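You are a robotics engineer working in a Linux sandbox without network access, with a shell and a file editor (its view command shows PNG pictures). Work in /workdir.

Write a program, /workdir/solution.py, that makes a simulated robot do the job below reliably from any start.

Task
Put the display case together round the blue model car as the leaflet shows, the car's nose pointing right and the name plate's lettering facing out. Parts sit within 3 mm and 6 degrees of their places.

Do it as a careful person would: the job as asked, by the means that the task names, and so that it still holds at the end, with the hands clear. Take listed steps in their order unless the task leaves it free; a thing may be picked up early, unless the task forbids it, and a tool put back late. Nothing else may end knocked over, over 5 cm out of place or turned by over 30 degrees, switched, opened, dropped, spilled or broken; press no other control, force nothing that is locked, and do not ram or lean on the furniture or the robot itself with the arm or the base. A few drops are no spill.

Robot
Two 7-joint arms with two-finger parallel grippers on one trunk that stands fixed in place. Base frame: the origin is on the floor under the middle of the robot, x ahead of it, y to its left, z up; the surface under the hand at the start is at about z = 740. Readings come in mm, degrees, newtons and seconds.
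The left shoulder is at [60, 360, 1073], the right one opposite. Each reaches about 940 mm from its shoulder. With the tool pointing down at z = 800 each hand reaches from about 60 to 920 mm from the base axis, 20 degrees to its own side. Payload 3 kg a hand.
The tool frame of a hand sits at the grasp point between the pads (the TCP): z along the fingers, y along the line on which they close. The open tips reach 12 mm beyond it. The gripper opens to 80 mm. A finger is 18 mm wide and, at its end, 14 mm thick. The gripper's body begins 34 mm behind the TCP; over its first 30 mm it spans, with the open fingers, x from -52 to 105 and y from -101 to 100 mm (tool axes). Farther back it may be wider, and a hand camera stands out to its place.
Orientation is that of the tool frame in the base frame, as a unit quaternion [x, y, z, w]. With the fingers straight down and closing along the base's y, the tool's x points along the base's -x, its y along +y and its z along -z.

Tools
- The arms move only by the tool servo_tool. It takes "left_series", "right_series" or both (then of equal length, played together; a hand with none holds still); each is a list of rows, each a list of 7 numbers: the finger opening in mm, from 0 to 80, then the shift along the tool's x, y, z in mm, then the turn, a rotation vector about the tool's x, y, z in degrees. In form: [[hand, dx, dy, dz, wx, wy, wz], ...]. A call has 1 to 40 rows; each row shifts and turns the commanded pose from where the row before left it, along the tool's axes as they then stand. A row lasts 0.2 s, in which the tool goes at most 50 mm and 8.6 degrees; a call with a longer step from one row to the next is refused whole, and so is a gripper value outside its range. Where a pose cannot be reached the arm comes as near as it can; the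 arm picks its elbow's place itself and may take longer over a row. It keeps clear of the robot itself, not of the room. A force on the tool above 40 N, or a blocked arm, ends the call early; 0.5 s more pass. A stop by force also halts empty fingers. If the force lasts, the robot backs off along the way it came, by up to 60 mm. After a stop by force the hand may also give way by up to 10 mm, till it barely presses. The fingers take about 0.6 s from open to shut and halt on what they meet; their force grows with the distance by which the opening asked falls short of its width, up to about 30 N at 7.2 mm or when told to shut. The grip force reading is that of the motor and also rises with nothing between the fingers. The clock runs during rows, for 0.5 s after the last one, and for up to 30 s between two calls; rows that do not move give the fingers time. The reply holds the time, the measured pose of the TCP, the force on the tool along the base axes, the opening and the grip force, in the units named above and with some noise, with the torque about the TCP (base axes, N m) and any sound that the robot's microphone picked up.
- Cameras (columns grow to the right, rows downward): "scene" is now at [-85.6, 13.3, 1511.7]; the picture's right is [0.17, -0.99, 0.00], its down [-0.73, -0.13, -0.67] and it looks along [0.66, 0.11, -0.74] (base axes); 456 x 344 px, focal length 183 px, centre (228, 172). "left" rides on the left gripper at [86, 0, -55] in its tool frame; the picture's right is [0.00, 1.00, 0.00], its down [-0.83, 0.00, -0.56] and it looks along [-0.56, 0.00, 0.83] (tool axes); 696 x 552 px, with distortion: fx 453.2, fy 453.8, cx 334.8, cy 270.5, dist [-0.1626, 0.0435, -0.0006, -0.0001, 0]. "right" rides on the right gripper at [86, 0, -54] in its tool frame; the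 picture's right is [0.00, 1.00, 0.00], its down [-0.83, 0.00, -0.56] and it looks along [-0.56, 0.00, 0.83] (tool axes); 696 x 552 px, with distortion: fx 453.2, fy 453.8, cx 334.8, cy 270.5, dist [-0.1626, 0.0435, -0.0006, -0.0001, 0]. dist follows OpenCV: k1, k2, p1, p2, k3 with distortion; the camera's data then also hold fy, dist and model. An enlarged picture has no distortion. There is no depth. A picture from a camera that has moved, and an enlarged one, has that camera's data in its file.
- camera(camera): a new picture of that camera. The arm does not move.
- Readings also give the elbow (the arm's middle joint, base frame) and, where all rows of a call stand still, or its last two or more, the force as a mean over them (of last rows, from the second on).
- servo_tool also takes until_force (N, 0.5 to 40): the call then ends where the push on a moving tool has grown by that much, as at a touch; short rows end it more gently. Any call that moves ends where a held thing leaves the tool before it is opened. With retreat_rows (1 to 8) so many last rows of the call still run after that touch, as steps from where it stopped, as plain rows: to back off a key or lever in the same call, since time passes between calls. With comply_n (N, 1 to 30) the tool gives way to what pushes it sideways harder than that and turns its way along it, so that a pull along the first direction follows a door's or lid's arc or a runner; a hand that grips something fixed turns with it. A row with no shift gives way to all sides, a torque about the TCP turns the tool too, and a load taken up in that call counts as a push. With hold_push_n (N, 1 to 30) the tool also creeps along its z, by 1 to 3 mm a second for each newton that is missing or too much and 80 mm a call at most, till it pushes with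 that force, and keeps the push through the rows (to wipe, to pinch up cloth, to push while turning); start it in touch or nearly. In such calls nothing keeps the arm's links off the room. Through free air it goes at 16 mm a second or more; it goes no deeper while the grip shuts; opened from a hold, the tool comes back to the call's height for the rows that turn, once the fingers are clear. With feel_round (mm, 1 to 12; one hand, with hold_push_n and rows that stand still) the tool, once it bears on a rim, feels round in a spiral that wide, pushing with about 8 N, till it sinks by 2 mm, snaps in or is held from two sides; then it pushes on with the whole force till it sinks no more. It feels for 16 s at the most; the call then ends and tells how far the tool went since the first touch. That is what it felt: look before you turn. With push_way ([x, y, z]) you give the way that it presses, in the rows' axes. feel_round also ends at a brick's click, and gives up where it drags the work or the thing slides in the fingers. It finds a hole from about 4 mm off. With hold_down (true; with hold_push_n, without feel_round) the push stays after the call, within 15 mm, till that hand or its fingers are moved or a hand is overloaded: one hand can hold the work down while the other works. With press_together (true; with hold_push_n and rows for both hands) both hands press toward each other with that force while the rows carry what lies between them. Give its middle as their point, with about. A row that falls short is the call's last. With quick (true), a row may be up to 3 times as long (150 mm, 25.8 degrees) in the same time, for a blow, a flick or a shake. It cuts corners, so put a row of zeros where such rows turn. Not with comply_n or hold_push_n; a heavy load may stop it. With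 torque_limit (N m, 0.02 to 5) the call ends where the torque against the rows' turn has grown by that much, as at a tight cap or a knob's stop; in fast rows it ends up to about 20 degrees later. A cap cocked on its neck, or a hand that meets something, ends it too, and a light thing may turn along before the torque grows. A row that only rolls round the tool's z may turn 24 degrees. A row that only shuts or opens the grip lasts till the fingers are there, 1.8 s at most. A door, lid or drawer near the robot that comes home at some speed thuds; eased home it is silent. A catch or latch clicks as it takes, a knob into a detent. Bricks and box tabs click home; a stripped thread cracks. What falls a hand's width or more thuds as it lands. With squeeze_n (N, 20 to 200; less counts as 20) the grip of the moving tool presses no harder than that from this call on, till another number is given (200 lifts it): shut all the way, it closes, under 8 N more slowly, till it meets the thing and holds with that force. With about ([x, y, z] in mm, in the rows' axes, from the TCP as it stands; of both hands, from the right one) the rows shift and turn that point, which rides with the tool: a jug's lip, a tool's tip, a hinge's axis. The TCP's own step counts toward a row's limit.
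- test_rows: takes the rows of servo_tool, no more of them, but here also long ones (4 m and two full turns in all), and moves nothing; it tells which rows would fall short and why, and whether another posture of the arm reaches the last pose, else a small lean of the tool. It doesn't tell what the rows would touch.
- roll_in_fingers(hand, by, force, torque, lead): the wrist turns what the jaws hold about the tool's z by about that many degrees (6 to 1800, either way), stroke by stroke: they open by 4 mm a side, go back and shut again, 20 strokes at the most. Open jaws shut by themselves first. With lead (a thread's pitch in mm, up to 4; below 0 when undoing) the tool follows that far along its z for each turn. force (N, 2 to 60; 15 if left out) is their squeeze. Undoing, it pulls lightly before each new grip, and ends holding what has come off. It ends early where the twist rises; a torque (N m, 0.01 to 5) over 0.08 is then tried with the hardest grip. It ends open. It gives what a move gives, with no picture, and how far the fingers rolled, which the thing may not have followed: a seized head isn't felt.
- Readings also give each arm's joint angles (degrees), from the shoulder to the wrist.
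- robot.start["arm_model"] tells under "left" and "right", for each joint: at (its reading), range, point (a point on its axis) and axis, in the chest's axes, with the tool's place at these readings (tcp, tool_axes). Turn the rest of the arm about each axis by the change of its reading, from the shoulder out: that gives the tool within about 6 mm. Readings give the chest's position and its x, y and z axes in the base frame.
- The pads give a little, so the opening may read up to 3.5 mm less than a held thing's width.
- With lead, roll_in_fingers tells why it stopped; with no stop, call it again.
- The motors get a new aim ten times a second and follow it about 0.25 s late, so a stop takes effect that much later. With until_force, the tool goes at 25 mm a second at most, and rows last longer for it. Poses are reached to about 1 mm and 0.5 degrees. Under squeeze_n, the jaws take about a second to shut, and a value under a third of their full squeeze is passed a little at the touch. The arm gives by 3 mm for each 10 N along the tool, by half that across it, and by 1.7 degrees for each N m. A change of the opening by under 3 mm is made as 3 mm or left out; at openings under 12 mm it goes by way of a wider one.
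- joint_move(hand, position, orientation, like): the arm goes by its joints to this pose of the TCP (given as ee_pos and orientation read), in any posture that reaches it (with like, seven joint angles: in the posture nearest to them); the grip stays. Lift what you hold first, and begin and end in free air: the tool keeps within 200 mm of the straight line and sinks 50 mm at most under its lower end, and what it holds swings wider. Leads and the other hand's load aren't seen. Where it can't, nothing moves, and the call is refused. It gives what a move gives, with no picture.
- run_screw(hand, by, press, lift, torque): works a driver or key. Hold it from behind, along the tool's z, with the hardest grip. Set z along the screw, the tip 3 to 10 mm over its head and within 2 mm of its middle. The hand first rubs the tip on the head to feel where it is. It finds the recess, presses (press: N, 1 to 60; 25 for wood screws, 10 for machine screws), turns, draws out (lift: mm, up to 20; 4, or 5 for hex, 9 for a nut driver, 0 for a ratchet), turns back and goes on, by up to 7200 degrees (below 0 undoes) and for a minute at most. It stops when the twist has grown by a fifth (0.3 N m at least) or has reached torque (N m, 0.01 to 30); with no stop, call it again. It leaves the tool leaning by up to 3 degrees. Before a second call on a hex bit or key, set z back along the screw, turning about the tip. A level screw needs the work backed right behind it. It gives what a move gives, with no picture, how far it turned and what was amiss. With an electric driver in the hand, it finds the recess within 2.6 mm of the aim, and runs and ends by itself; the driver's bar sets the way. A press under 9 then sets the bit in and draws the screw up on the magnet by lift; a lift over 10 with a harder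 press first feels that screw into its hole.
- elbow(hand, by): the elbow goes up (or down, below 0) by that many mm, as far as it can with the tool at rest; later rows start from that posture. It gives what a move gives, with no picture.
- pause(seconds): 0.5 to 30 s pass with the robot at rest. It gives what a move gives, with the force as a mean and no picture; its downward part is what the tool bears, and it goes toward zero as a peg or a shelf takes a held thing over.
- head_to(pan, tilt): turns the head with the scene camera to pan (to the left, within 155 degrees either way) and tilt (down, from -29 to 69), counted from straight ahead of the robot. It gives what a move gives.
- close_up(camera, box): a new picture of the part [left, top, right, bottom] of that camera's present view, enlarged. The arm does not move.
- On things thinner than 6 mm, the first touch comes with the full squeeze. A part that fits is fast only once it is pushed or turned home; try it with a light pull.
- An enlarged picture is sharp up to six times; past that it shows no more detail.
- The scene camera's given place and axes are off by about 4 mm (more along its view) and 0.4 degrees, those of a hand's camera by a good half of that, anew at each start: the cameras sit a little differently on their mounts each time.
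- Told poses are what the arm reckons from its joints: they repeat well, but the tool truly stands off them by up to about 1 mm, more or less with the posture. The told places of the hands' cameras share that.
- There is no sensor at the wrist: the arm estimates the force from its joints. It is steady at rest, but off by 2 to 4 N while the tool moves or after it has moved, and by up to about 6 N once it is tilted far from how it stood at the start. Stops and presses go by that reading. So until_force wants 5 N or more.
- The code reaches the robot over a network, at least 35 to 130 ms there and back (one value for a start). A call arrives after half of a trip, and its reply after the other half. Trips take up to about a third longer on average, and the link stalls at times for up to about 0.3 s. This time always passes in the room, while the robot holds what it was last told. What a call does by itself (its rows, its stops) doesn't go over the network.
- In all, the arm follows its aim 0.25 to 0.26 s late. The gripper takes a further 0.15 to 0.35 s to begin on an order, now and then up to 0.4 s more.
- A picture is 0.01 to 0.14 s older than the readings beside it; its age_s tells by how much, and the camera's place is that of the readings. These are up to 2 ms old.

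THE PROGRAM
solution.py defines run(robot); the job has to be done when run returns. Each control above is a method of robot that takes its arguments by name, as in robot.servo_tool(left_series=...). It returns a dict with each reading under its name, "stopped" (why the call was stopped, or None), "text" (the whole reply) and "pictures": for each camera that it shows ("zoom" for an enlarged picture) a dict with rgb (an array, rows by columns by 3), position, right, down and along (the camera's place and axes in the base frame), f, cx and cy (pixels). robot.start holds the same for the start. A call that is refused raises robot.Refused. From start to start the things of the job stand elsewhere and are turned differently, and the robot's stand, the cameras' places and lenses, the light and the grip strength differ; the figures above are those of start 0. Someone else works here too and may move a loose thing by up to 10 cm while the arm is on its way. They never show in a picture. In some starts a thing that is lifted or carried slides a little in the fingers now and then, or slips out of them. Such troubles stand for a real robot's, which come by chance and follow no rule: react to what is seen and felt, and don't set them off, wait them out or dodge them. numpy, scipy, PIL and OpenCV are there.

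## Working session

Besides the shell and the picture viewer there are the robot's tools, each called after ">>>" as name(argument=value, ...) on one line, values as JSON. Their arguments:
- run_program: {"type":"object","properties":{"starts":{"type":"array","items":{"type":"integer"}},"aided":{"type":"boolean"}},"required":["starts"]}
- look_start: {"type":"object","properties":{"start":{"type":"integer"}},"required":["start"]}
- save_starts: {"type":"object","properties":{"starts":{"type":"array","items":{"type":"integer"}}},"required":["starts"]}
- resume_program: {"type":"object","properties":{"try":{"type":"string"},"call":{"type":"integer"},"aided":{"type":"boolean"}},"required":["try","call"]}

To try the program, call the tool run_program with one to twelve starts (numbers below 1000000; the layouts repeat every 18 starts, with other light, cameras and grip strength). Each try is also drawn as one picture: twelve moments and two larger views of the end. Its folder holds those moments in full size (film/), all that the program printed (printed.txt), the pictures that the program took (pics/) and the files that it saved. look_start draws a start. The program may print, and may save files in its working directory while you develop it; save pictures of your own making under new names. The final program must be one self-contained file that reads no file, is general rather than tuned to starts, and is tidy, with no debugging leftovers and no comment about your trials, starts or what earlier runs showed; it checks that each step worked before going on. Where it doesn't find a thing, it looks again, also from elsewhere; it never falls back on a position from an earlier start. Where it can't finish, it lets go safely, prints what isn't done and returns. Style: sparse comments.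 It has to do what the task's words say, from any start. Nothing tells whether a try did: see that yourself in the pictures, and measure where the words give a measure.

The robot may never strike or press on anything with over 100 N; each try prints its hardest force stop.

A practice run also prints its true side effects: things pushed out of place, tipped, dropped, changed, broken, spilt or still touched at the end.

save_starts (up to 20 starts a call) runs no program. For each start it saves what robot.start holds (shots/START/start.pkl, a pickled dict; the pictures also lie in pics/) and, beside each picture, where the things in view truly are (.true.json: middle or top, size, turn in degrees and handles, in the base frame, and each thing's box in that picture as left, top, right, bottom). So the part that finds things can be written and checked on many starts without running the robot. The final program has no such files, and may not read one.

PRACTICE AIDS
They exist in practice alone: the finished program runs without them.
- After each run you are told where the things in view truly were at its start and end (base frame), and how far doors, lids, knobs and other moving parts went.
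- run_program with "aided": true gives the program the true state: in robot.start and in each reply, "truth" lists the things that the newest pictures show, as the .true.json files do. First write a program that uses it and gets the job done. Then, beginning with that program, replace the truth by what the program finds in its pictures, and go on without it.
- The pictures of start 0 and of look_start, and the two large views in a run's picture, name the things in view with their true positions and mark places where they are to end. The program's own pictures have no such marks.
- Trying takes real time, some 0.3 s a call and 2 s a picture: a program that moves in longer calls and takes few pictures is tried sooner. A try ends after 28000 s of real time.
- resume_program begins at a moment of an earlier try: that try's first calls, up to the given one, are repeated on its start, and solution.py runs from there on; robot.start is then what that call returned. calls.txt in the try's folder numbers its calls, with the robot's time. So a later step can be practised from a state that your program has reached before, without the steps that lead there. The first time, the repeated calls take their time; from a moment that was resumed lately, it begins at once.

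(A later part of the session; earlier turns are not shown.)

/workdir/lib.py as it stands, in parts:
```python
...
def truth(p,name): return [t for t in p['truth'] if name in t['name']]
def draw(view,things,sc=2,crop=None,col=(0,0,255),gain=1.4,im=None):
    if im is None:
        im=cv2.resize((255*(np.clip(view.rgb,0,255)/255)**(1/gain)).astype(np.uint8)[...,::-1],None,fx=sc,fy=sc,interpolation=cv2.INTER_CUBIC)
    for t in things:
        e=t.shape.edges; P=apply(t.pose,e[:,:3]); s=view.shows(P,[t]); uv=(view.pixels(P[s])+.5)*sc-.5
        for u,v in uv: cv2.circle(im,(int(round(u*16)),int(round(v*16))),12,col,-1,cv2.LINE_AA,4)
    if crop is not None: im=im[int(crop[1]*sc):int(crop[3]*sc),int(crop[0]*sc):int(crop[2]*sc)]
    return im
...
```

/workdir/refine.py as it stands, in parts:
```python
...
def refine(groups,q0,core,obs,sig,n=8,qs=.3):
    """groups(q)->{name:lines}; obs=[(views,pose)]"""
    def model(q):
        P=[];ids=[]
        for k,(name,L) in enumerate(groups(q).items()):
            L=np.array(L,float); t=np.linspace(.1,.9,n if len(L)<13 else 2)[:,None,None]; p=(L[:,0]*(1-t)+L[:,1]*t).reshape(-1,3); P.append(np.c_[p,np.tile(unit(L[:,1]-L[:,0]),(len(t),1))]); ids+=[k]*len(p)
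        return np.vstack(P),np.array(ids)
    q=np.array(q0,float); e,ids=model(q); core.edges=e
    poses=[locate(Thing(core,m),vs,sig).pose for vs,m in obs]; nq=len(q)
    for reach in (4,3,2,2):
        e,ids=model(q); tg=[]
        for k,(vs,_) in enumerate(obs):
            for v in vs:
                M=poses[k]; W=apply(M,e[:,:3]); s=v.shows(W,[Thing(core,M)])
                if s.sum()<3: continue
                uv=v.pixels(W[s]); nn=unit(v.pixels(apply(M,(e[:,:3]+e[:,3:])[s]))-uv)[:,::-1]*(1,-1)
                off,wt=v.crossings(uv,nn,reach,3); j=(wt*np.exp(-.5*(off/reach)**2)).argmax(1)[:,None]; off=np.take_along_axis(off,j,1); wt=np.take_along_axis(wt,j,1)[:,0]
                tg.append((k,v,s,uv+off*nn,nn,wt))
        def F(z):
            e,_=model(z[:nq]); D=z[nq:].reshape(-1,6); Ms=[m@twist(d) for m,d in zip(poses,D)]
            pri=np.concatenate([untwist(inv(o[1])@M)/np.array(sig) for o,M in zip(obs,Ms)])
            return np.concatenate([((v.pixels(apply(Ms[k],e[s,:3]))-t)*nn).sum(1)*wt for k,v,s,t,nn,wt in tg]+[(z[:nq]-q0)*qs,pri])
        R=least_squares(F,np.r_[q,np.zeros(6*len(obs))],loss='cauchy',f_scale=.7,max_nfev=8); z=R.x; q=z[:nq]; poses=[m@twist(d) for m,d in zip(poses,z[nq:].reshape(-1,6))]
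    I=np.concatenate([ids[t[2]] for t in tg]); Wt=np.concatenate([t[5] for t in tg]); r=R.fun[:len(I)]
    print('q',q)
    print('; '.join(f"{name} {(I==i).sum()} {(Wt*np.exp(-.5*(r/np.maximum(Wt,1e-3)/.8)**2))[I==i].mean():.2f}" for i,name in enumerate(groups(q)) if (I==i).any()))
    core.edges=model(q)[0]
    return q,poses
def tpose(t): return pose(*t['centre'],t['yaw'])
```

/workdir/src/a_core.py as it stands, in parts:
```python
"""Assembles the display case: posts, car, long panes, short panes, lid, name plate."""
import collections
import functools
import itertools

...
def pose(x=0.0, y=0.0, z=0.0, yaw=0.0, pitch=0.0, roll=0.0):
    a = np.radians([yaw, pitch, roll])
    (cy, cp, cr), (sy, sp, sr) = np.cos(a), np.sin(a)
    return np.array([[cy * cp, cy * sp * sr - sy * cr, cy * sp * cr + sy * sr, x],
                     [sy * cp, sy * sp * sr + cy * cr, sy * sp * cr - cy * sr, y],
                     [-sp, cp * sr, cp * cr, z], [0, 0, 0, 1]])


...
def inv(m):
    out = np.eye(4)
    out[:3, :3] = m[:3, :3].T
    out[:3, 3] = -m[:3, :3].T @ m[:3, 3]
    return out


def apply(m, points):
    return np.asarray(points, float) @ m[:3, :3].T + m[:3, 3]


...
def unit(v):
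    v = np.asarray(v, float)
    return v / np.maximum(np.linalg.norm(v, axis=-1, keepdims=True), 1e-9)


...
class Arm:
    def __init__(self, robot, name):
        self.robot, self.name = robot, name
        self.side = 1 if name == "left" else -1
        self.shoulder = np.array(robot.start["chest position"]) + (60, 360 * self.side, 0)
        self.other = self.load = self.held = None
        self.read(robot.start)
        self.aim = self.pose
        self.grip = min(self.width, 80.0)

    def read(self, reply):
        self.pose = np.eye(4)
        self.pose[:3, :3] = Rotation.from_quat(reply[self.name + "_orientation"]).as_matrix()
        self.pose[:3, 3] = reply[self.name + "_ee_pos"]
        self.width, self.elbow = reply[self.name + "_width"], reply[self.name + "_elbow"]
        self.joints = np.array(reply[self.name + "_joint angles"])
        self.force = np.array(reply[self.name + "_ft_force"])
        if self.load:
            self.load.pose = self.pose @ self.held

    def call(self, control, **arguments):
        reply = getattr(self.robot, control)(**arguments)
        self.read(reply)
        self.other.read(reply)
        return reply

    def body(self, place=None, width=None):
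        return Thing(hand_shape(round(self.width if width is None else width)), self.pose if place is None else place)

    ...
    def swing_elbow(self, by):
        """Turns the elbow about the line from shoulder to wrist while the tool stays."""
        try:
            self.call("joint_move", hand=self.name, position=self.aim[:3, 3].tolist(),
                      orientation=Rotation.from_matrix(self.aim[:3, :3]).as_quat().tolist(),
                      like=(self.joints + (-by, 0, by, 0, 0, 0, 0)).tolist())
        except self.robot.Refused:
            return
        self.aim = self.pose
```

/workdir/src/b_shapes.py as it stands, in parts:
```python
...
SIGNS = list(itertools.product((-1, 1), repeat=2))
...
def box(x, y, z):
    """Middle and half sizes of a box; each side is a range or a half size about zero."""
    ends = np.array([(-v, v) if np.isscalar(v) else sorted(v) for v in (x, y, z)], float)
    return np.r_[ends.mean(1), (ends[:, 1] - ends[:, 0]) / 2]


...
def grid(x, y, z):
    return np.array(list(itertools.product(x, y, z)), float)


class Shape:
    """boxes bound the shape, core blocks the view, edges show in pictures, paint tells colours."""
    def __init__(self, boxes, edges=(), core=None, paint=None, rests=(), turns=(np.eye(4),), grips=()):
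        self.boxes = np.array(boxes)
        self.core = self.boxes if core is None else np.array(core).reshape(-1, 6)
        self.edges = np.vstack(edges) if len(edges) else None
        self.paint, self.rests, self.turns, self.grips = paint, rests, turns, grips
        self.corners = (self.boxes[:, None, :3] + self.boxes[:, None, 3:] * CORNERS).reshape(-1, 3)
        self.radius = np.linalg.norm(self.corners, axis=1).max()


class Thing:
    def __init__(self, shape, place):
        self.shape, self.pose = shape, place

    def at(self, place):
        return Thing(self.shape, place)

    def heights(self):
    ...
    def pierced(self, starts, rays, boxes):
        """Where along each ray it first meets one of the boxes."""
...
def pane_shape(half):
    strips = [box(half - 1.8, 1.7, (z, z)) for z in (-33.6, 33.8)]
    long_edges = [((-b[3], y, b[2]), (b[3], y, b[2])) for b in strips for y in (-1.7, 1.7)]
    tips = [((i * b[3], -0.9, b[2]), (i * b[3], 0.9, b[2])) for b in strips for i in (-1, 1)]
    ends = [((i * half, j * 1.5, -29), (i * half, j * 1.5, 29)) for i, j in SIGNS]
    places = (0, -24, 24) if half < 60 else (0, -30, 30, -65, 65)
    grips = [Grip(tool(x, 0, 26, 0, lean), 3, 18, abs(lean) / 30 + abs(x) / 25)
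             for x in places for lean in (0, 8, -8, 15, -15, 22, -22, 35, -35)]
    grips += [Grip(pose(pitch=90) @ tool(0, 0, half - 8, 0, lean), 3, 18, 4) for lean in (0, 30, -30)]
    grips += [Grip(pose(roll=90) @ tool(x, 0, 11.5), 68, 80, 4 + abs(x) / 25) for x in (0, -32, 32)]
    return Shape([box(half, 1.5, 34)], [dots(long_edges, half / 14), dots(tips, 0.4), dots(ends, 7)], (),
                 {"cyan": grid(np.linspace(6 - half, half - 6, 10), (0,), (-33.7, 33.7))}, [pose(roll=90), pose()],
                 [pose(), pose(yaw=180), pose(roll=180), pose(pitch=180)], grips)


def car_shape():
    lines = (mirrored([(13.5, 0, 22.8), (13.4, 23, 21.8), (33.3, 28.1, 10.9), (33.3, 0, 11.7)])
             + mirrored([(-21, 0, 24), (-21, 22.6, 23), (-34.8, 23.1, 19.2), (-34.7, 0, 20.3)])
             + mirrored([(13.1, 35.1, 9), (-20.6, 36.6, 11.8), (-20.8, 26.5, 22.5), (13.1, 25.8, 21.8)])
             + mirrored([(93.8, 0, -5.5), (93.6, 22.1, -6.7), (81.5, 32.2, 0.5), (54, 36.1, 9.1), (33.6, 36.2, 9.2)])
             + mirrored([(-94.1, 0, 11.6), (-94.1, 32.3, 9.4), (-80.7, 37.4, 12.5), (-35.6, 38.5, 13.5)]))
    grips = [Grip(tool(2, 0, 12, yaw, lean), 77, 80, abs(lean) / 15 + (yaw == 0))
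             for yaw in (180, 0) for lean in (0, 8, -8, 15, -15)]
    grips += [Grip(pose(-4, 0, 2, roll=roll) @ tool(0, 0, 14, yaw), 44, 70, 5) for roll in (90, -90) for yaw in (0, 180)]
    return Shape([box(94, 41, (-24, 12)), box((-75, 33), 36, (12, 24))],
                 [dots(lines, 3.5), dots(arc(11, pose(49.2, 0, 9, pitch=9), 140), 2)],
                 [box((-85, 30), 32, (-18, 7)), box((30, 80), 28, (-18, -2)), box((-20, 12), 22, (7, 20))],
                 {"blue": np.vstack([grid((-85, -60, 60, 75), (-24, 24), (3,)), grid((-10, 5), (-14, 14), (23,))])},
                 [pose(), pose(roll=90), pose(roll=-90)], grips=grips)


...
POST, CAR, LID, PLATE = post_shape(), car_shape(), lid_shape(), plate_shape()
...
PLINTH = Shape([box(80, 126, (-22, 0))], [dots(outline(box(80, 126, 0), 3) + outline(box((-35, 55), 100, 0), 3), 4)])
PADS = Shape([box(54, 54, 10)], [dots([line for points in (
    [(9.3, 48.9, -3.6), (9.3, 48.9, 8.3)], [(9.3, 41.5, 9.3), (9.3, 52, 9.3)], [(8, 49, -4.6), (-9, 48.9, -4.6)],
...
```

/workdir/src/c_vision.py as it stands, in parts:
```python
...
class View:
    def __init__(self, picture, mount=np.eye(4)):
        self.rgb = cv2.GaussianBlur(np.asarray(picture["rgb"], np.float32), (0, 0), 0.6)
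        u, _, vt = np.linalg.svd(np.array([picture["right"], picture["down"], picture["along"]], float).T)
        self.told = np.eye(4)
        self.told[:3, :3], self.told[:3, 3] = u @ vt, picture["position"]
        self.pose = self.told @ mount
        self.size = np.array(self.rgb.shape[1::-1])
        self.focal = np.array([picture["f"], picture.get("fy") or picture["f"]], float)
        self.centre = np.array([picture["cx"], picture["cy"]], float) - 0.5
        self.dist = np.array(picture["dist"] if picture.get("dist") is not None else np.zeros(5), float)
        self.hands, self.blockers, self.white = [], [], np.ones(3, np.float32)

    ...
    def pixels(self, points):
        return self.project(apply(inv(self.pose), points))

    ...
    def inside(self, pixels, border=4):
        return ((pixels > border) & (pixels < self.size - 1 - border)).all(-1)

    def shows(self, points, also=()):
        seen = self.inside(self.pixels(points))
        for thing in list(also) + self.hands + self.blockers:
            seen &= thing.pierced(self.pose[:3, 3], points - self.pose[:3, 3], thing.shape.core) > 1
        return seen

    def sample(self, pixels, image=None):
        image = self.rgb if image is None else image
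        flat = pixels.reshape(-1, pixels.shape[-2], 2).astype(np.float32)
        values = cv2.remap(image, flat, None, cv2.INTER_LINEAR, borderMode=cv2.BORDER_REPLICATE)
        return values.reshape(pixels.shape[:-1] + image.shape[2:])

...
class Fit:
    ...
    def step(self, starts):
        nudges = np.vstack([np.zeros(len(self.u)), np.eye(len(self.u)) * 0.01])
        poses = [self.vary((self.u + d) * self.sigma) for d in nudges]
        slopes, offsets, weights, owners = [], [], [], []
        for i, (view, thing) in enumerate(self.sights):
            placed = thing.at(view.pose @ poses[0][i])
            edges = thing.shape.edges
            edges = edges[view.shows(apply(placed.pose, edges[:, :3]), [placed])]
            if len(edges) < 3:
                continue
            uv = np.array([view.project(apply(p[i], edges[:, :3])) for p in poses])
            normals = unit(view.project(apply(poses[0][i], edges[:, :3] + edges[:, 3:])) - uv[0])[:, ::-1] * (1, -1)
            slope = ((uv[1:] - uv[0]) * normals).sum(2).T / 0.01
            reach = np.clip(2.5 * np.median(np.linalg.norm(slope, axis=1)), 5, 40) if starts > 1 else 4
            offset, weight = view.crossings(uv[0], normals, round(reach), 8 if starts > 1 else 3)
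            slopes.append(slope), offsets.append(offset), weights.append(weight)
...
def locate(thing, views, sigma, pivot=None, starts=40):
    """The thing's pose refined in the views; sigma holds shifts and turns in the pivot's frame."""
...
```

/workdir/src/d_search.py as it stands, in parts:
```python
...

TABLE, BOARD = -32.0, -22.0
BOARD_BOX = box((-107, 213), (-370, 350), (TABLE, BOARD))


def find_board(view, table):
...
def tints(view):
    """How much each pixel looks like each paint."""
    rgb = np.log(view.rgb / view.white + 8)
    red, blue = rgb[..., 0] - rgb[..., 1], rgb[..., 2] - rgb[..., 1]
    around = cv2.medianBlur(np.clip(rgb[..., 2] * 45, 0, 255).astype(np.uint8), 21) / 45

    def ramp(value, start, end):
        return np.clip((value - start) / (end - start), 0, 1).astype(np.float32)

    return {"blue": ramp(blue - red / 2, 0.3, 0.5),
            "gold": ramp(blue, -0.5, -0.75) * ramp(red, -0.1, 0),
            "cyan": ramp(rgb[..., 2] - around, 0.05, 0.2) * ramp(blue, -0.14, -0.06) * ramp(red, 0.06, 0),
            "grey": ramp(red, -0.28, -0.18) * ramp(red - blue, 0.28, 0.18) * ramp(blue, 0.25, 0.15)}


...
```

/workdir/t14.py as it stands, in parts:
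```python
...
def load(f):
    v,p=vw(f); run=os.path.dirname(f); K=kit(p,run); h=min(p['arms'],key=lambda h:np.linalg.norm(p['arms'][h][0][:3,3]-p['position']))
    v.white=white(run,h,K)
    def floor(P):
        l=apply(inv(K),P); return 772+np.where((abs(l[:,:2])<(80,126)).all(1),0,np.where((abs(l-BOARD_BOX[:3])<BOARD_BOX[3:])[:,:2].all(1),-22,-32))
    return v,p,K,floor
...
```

View /workdir/tmp/m.png

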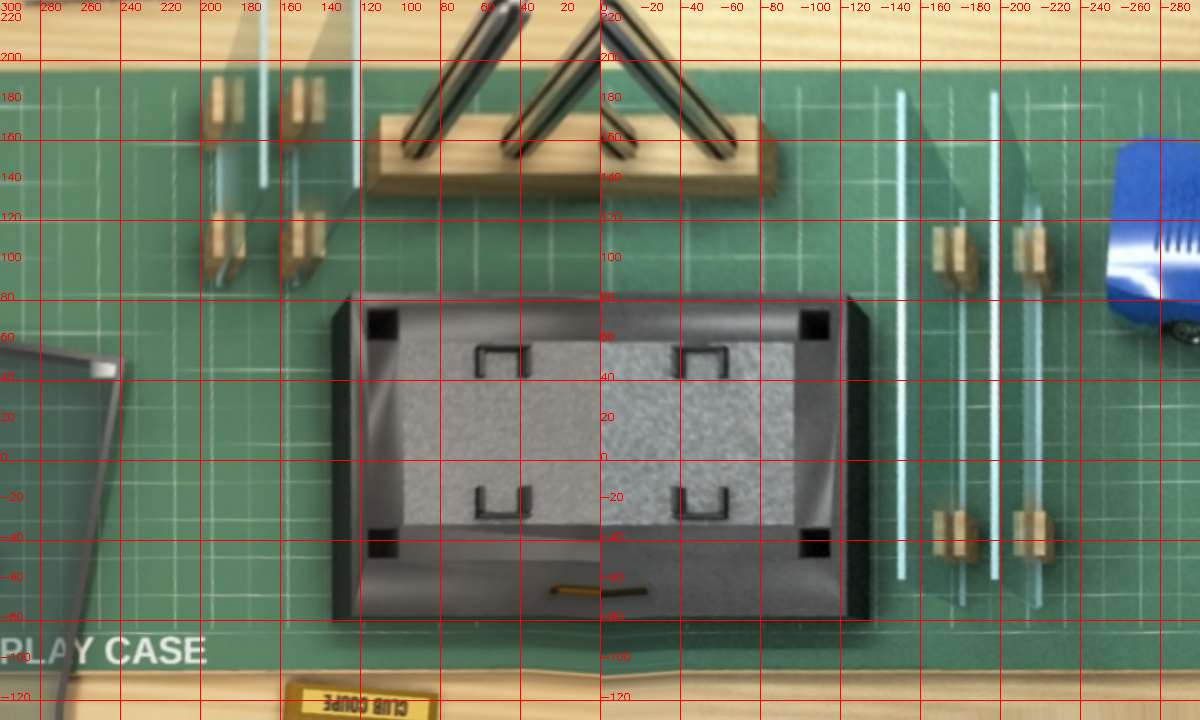

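```bash
cd /workdir; python3 - <<'EOF'
s=open('src/a_core.py').read()
s=s.replace('''        self.other = self.load = self.held = None
''','''        self.other = self.load = self.held = None
        self.offset = np.eye(4)
''')
s=s.replace('''        self.pose = np.eye(4)
        self.pose[:3, :3] = Rotation.from_quat(reply[self.name + "_orientation"]).as_matrix()
        self.pose[:3, 3] = reply[self.name + "_ee_pos"]
''','''        told = pose(*reply[self.name + "_ee_pos"])
        told[:3, :3] = Rotation.from_quat(reply[self.name + "_orientation"]).as_matrix()
        self.pose = self.offset @ told
''')
s=s.replace('''    def body(self, place=None''','''    def correct(self, shift):
        """Takes in that the tool is really moved by shift from where it was thought to be."""
        self.offset, self.pose, self.aim = shift @ self.offset, shift @ self.pose, shift @ self.aim

    def body(self, place=None''')
s=s.replace('''        try:
            self.call("joint_move", hand=self.name, position=self.aim[:3, 3].tolist(),
                      orientation=Rotation.from_matrix(self.aim[:3, :3]).as_quat().tolist(),
''','''        told = inv(self.offset) @ self.aim
        try:
            self.call("joint_move", hand=self.name, position=told[:3, 3].tolist(),
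                      orientation=Rotation.from_matrix(told[:3, :3]).as_quat().tolist(),
''')
s=s.replace("import collections\n","import collections\nimport copy\n")
open('src/a_core.py','w').write(s)

s=open('src/b_shapes.py').read()
s=s.replace('''        self.shape, self.pose = shape, place

    def at(self, place):
        return Thing(self.shape, place)
''','''        self.shape, self.pose, self.original = shape, place, self

    def at(self, place):
        moved = copy.copy(self)
        moved.pose = place
        return moved

    def points(self, most=60):
        return apply(self.pose, self.shape.edges[::1 + len(self.shape.edges) // most, :3])
''')
s=s.replace("Shape([box(94, 41, (-24, 12)), box((-75, 33), 36, (12, 24))],","Shape([box(94, 41, (-24, 13)), box((-75, 33), 35, (13, 17)), box((-40, 25), 28, (17, 24))],")
s=s.replace("3, 18, abs(lean)","3, 16, abs(lean)").replace("3, 18, 4)","3, 16, 4)")
s=s.replace("self.paint, self.rests, self.turns, self.grips = paint, rests, turns, grips","self.paint, self.rests, self.turns = paint, rests, turns\n        self.grips = sorted(grips, key=lambda grip: grip.cost)")
s=s.replace('''PADS = Shape(''','''
TABLE, BOARD, WALL = -32.0, -22.0, -650.0
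BOARD_BOX = box((-107, 195), (-370, 350), (TABLE, BOARD))
BENCH = Shape([box((-215, 600), (WALL, 1400), (-72, TABLE)), BOARD_BOX, box(80, 126, (BOARD, 0))], core=())
HOLDERS = Shape([box((143, 173), (-80, 110), (BOARD, -4))]
                + [box((x - 11, x + 11), (y - 9, y + 9), (BOARD, -4))
                   for xs, ys in (((-37, 105), (-175, -215)), ((112, 180), (145, 185))) for x in xs for y in ys])
STUDS = Shape([box((-70, -66), (24 * s, 28 * s), (0, 8)) for s in (-1, 1)]
              + [box((10 + 26 * i, 10 + 44 * i), (40 * j, 68 * j), (0, 5)) for i, j in SIGNS], core=())
ROOM = Shape([box(1500, (WALL - 100, WALL), 1500), box((-100, 500), (560, 1200), (TABLE, 25))], core=())
LEAFLET = Shape([box((0, 80), 330, (0, 300))], core=())
PADS = Shape(''')
open('src/b_shapes.py','w').write(s)

s=open('src/c_vision.py').read()
s=s.replace('''    def __init__(self, picture, mount=np.eye(4)):''','''    def __init__(self, picture, mount=np.eye(4)):''')
s=s.replace('''    def shows(self, points, also=()):
        seen = self.inside(self.pixels(points))
        for thing in list(also) + self.hands + self.blockers:
            seen &= thing.pierced(self.pose[:3, 3], points - self.pose[:3, 3], thing.shape.core) > 1
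        return seen
''','''    def shows(self, points, own=None):
        """Which points are in plain sight; own is the thing that they belong to, where it is now."""
        seen = self.inside(self.pixels(points))
        others = [thing for thing in self.blockers if not own or thing.original is not own.original]
        for thing in self.hands + others + [own] * bool(own):
            if thing.pose is not None and len(thing.shape.core):
                seen &= thing.pierced(self.pose[:3, 3], points - self.pose[:3, 3], thing.shape.core) > 1
        return seen
''')
s=s.replace("edges[:, :3]), [placed])]","edges[:, :3]), placed)]")
open('src/c_vision.py','w').write(s)
s=open('lib.py').read().replace("view.shows(P,[t])","view.shows(P,t)"); open('lib.py','w').write(s)
s=open('refine.py').read().replace("v.shows(W,[Thing(core,M)])","v.shows(W,Thing(core,M))"); open('refine.py','w').write(s)
s=open('src/d_search.py').read()
s=s.replace('''TABLE, BOARD = -32.0, -22.0
BOARD_BOX = box((-107, 213), (-370, 350), (TABLE, BOARD))

''','')
s=s.replace('ramp(red, -0.1, 0),','ramp(red, -0.35, -0.25),')
s+='''

def plate_evidence(views, place):
    """Above zero where the views bear out lettering on the plate's front and holes in its foot."""
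    def brightness(view, normal, points):
        points, normal = apply(place, points), place[:3, :3] @ normal
        if unit(view.pose[:3, 3] - points.mean(0)) @ normal > 0.35 and view.shows(points, own).mean() > 0.9:
            return np.log(view.sample(view.pixels(points)[None])[0, :, :2].mean(1) + 15)

    own = Thing(PLATE, place)
    own.original = next((thing for thing in views[0].blockers if thing.shape is PLATE), own)
    total = 0.0
    for side in (-1, 1):
        letters, holes = [], []
        for view in views:
            face = brightness(view, (0, side, 0), grid(np.arange(-22, 22), (6.1 * side,), (-2, 0, 2)))
            if face is not None:
                letters.append(abs(np.diff(face.reshape(-1, 3).mean(1))).mean())
            face = brightness(view, (0, 0, side), grid(np.r_[-33:-18, 19:34], (-1, 0, 1), (9.1 * side,)))
            if face is not None:
                ends = face.reshape(2, 15, 3).mean(2)
                holes.append((ends[:, [0, 1, -2, -1]].mean(1) - ends[:, 4:11].min(1)).min())
        print("#D marks", side, np.round(letters, 3), np.round(holes, 2))  #D
        for values, limit in ((letters, 0.035), (holes, 0.15)):
            total -= side * np.clip(max(values) / limit - 1, -1, 1) if values else 0
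    return total
'''
open('src/d_search.py','w').write(s)
EOF
cat > t17.py <<'EOF'
from t14 import *
for run in sorted(glob.glob('runs/011_*')):
    vs=[load(f) for f in sorted(glob.glob(f'{run}/*_plate.pkl'))]; tr=truth(vs[0][1],'name plate')[0]
    P=tpose(tr)@pose(roll=-90 if tr['tilt']>45 else 0); V=[v[0] for v in vs]
    f=locate(Thing(PLATE,P),V,[2,2,2,2,2,2]); print(run,f.x,f.matches)
    print(plate_evidence(V,f.pose))
EOF
python3 t17.py
```

```text
runs/011_start1 [-0.25 -1.08  1.16  0.27 -0.07  0.34] [0.88 0.88 0.87]
#D marks -1 [] []
#D marks 1 [0.] [ 0.01 -0.02  0.01]
1.8062046
runs/011_start12 [ 0.2  -0.19  1.04 -0.04  0.37 -0.6 ] [0.74 0.62 0.57]
#D marks -1 [0.24] []
#D marks 1 [] [0.01 0.   0.02]
1.860166
runs/011_start16 [ 0.61  0.47 -0.63  0.29 -0.69  0.02] [0.79 0.78 0.78]
#D marks -1 [0.34 0.32 0.34] [0.68]
#D marks 1 [] [-0.]
3.0
runs/011_start5 [ 0.95 -0.36 -0.19  0.18  0.01 -0.08] [0.87 0.51 0.47]
#D marks -1 [] []
#D marks 1 [0.] [0.01 0.   0.01]
1.8183417
runs/011_start7 [-0.79  1.48  1.15 -1.24  0.15  0.26] [0.84 0.09 0.76]
#D marks -1 [] []
#D marks 1 [0.01] [ 0.01 -0.    0.01]
1.7055012
```

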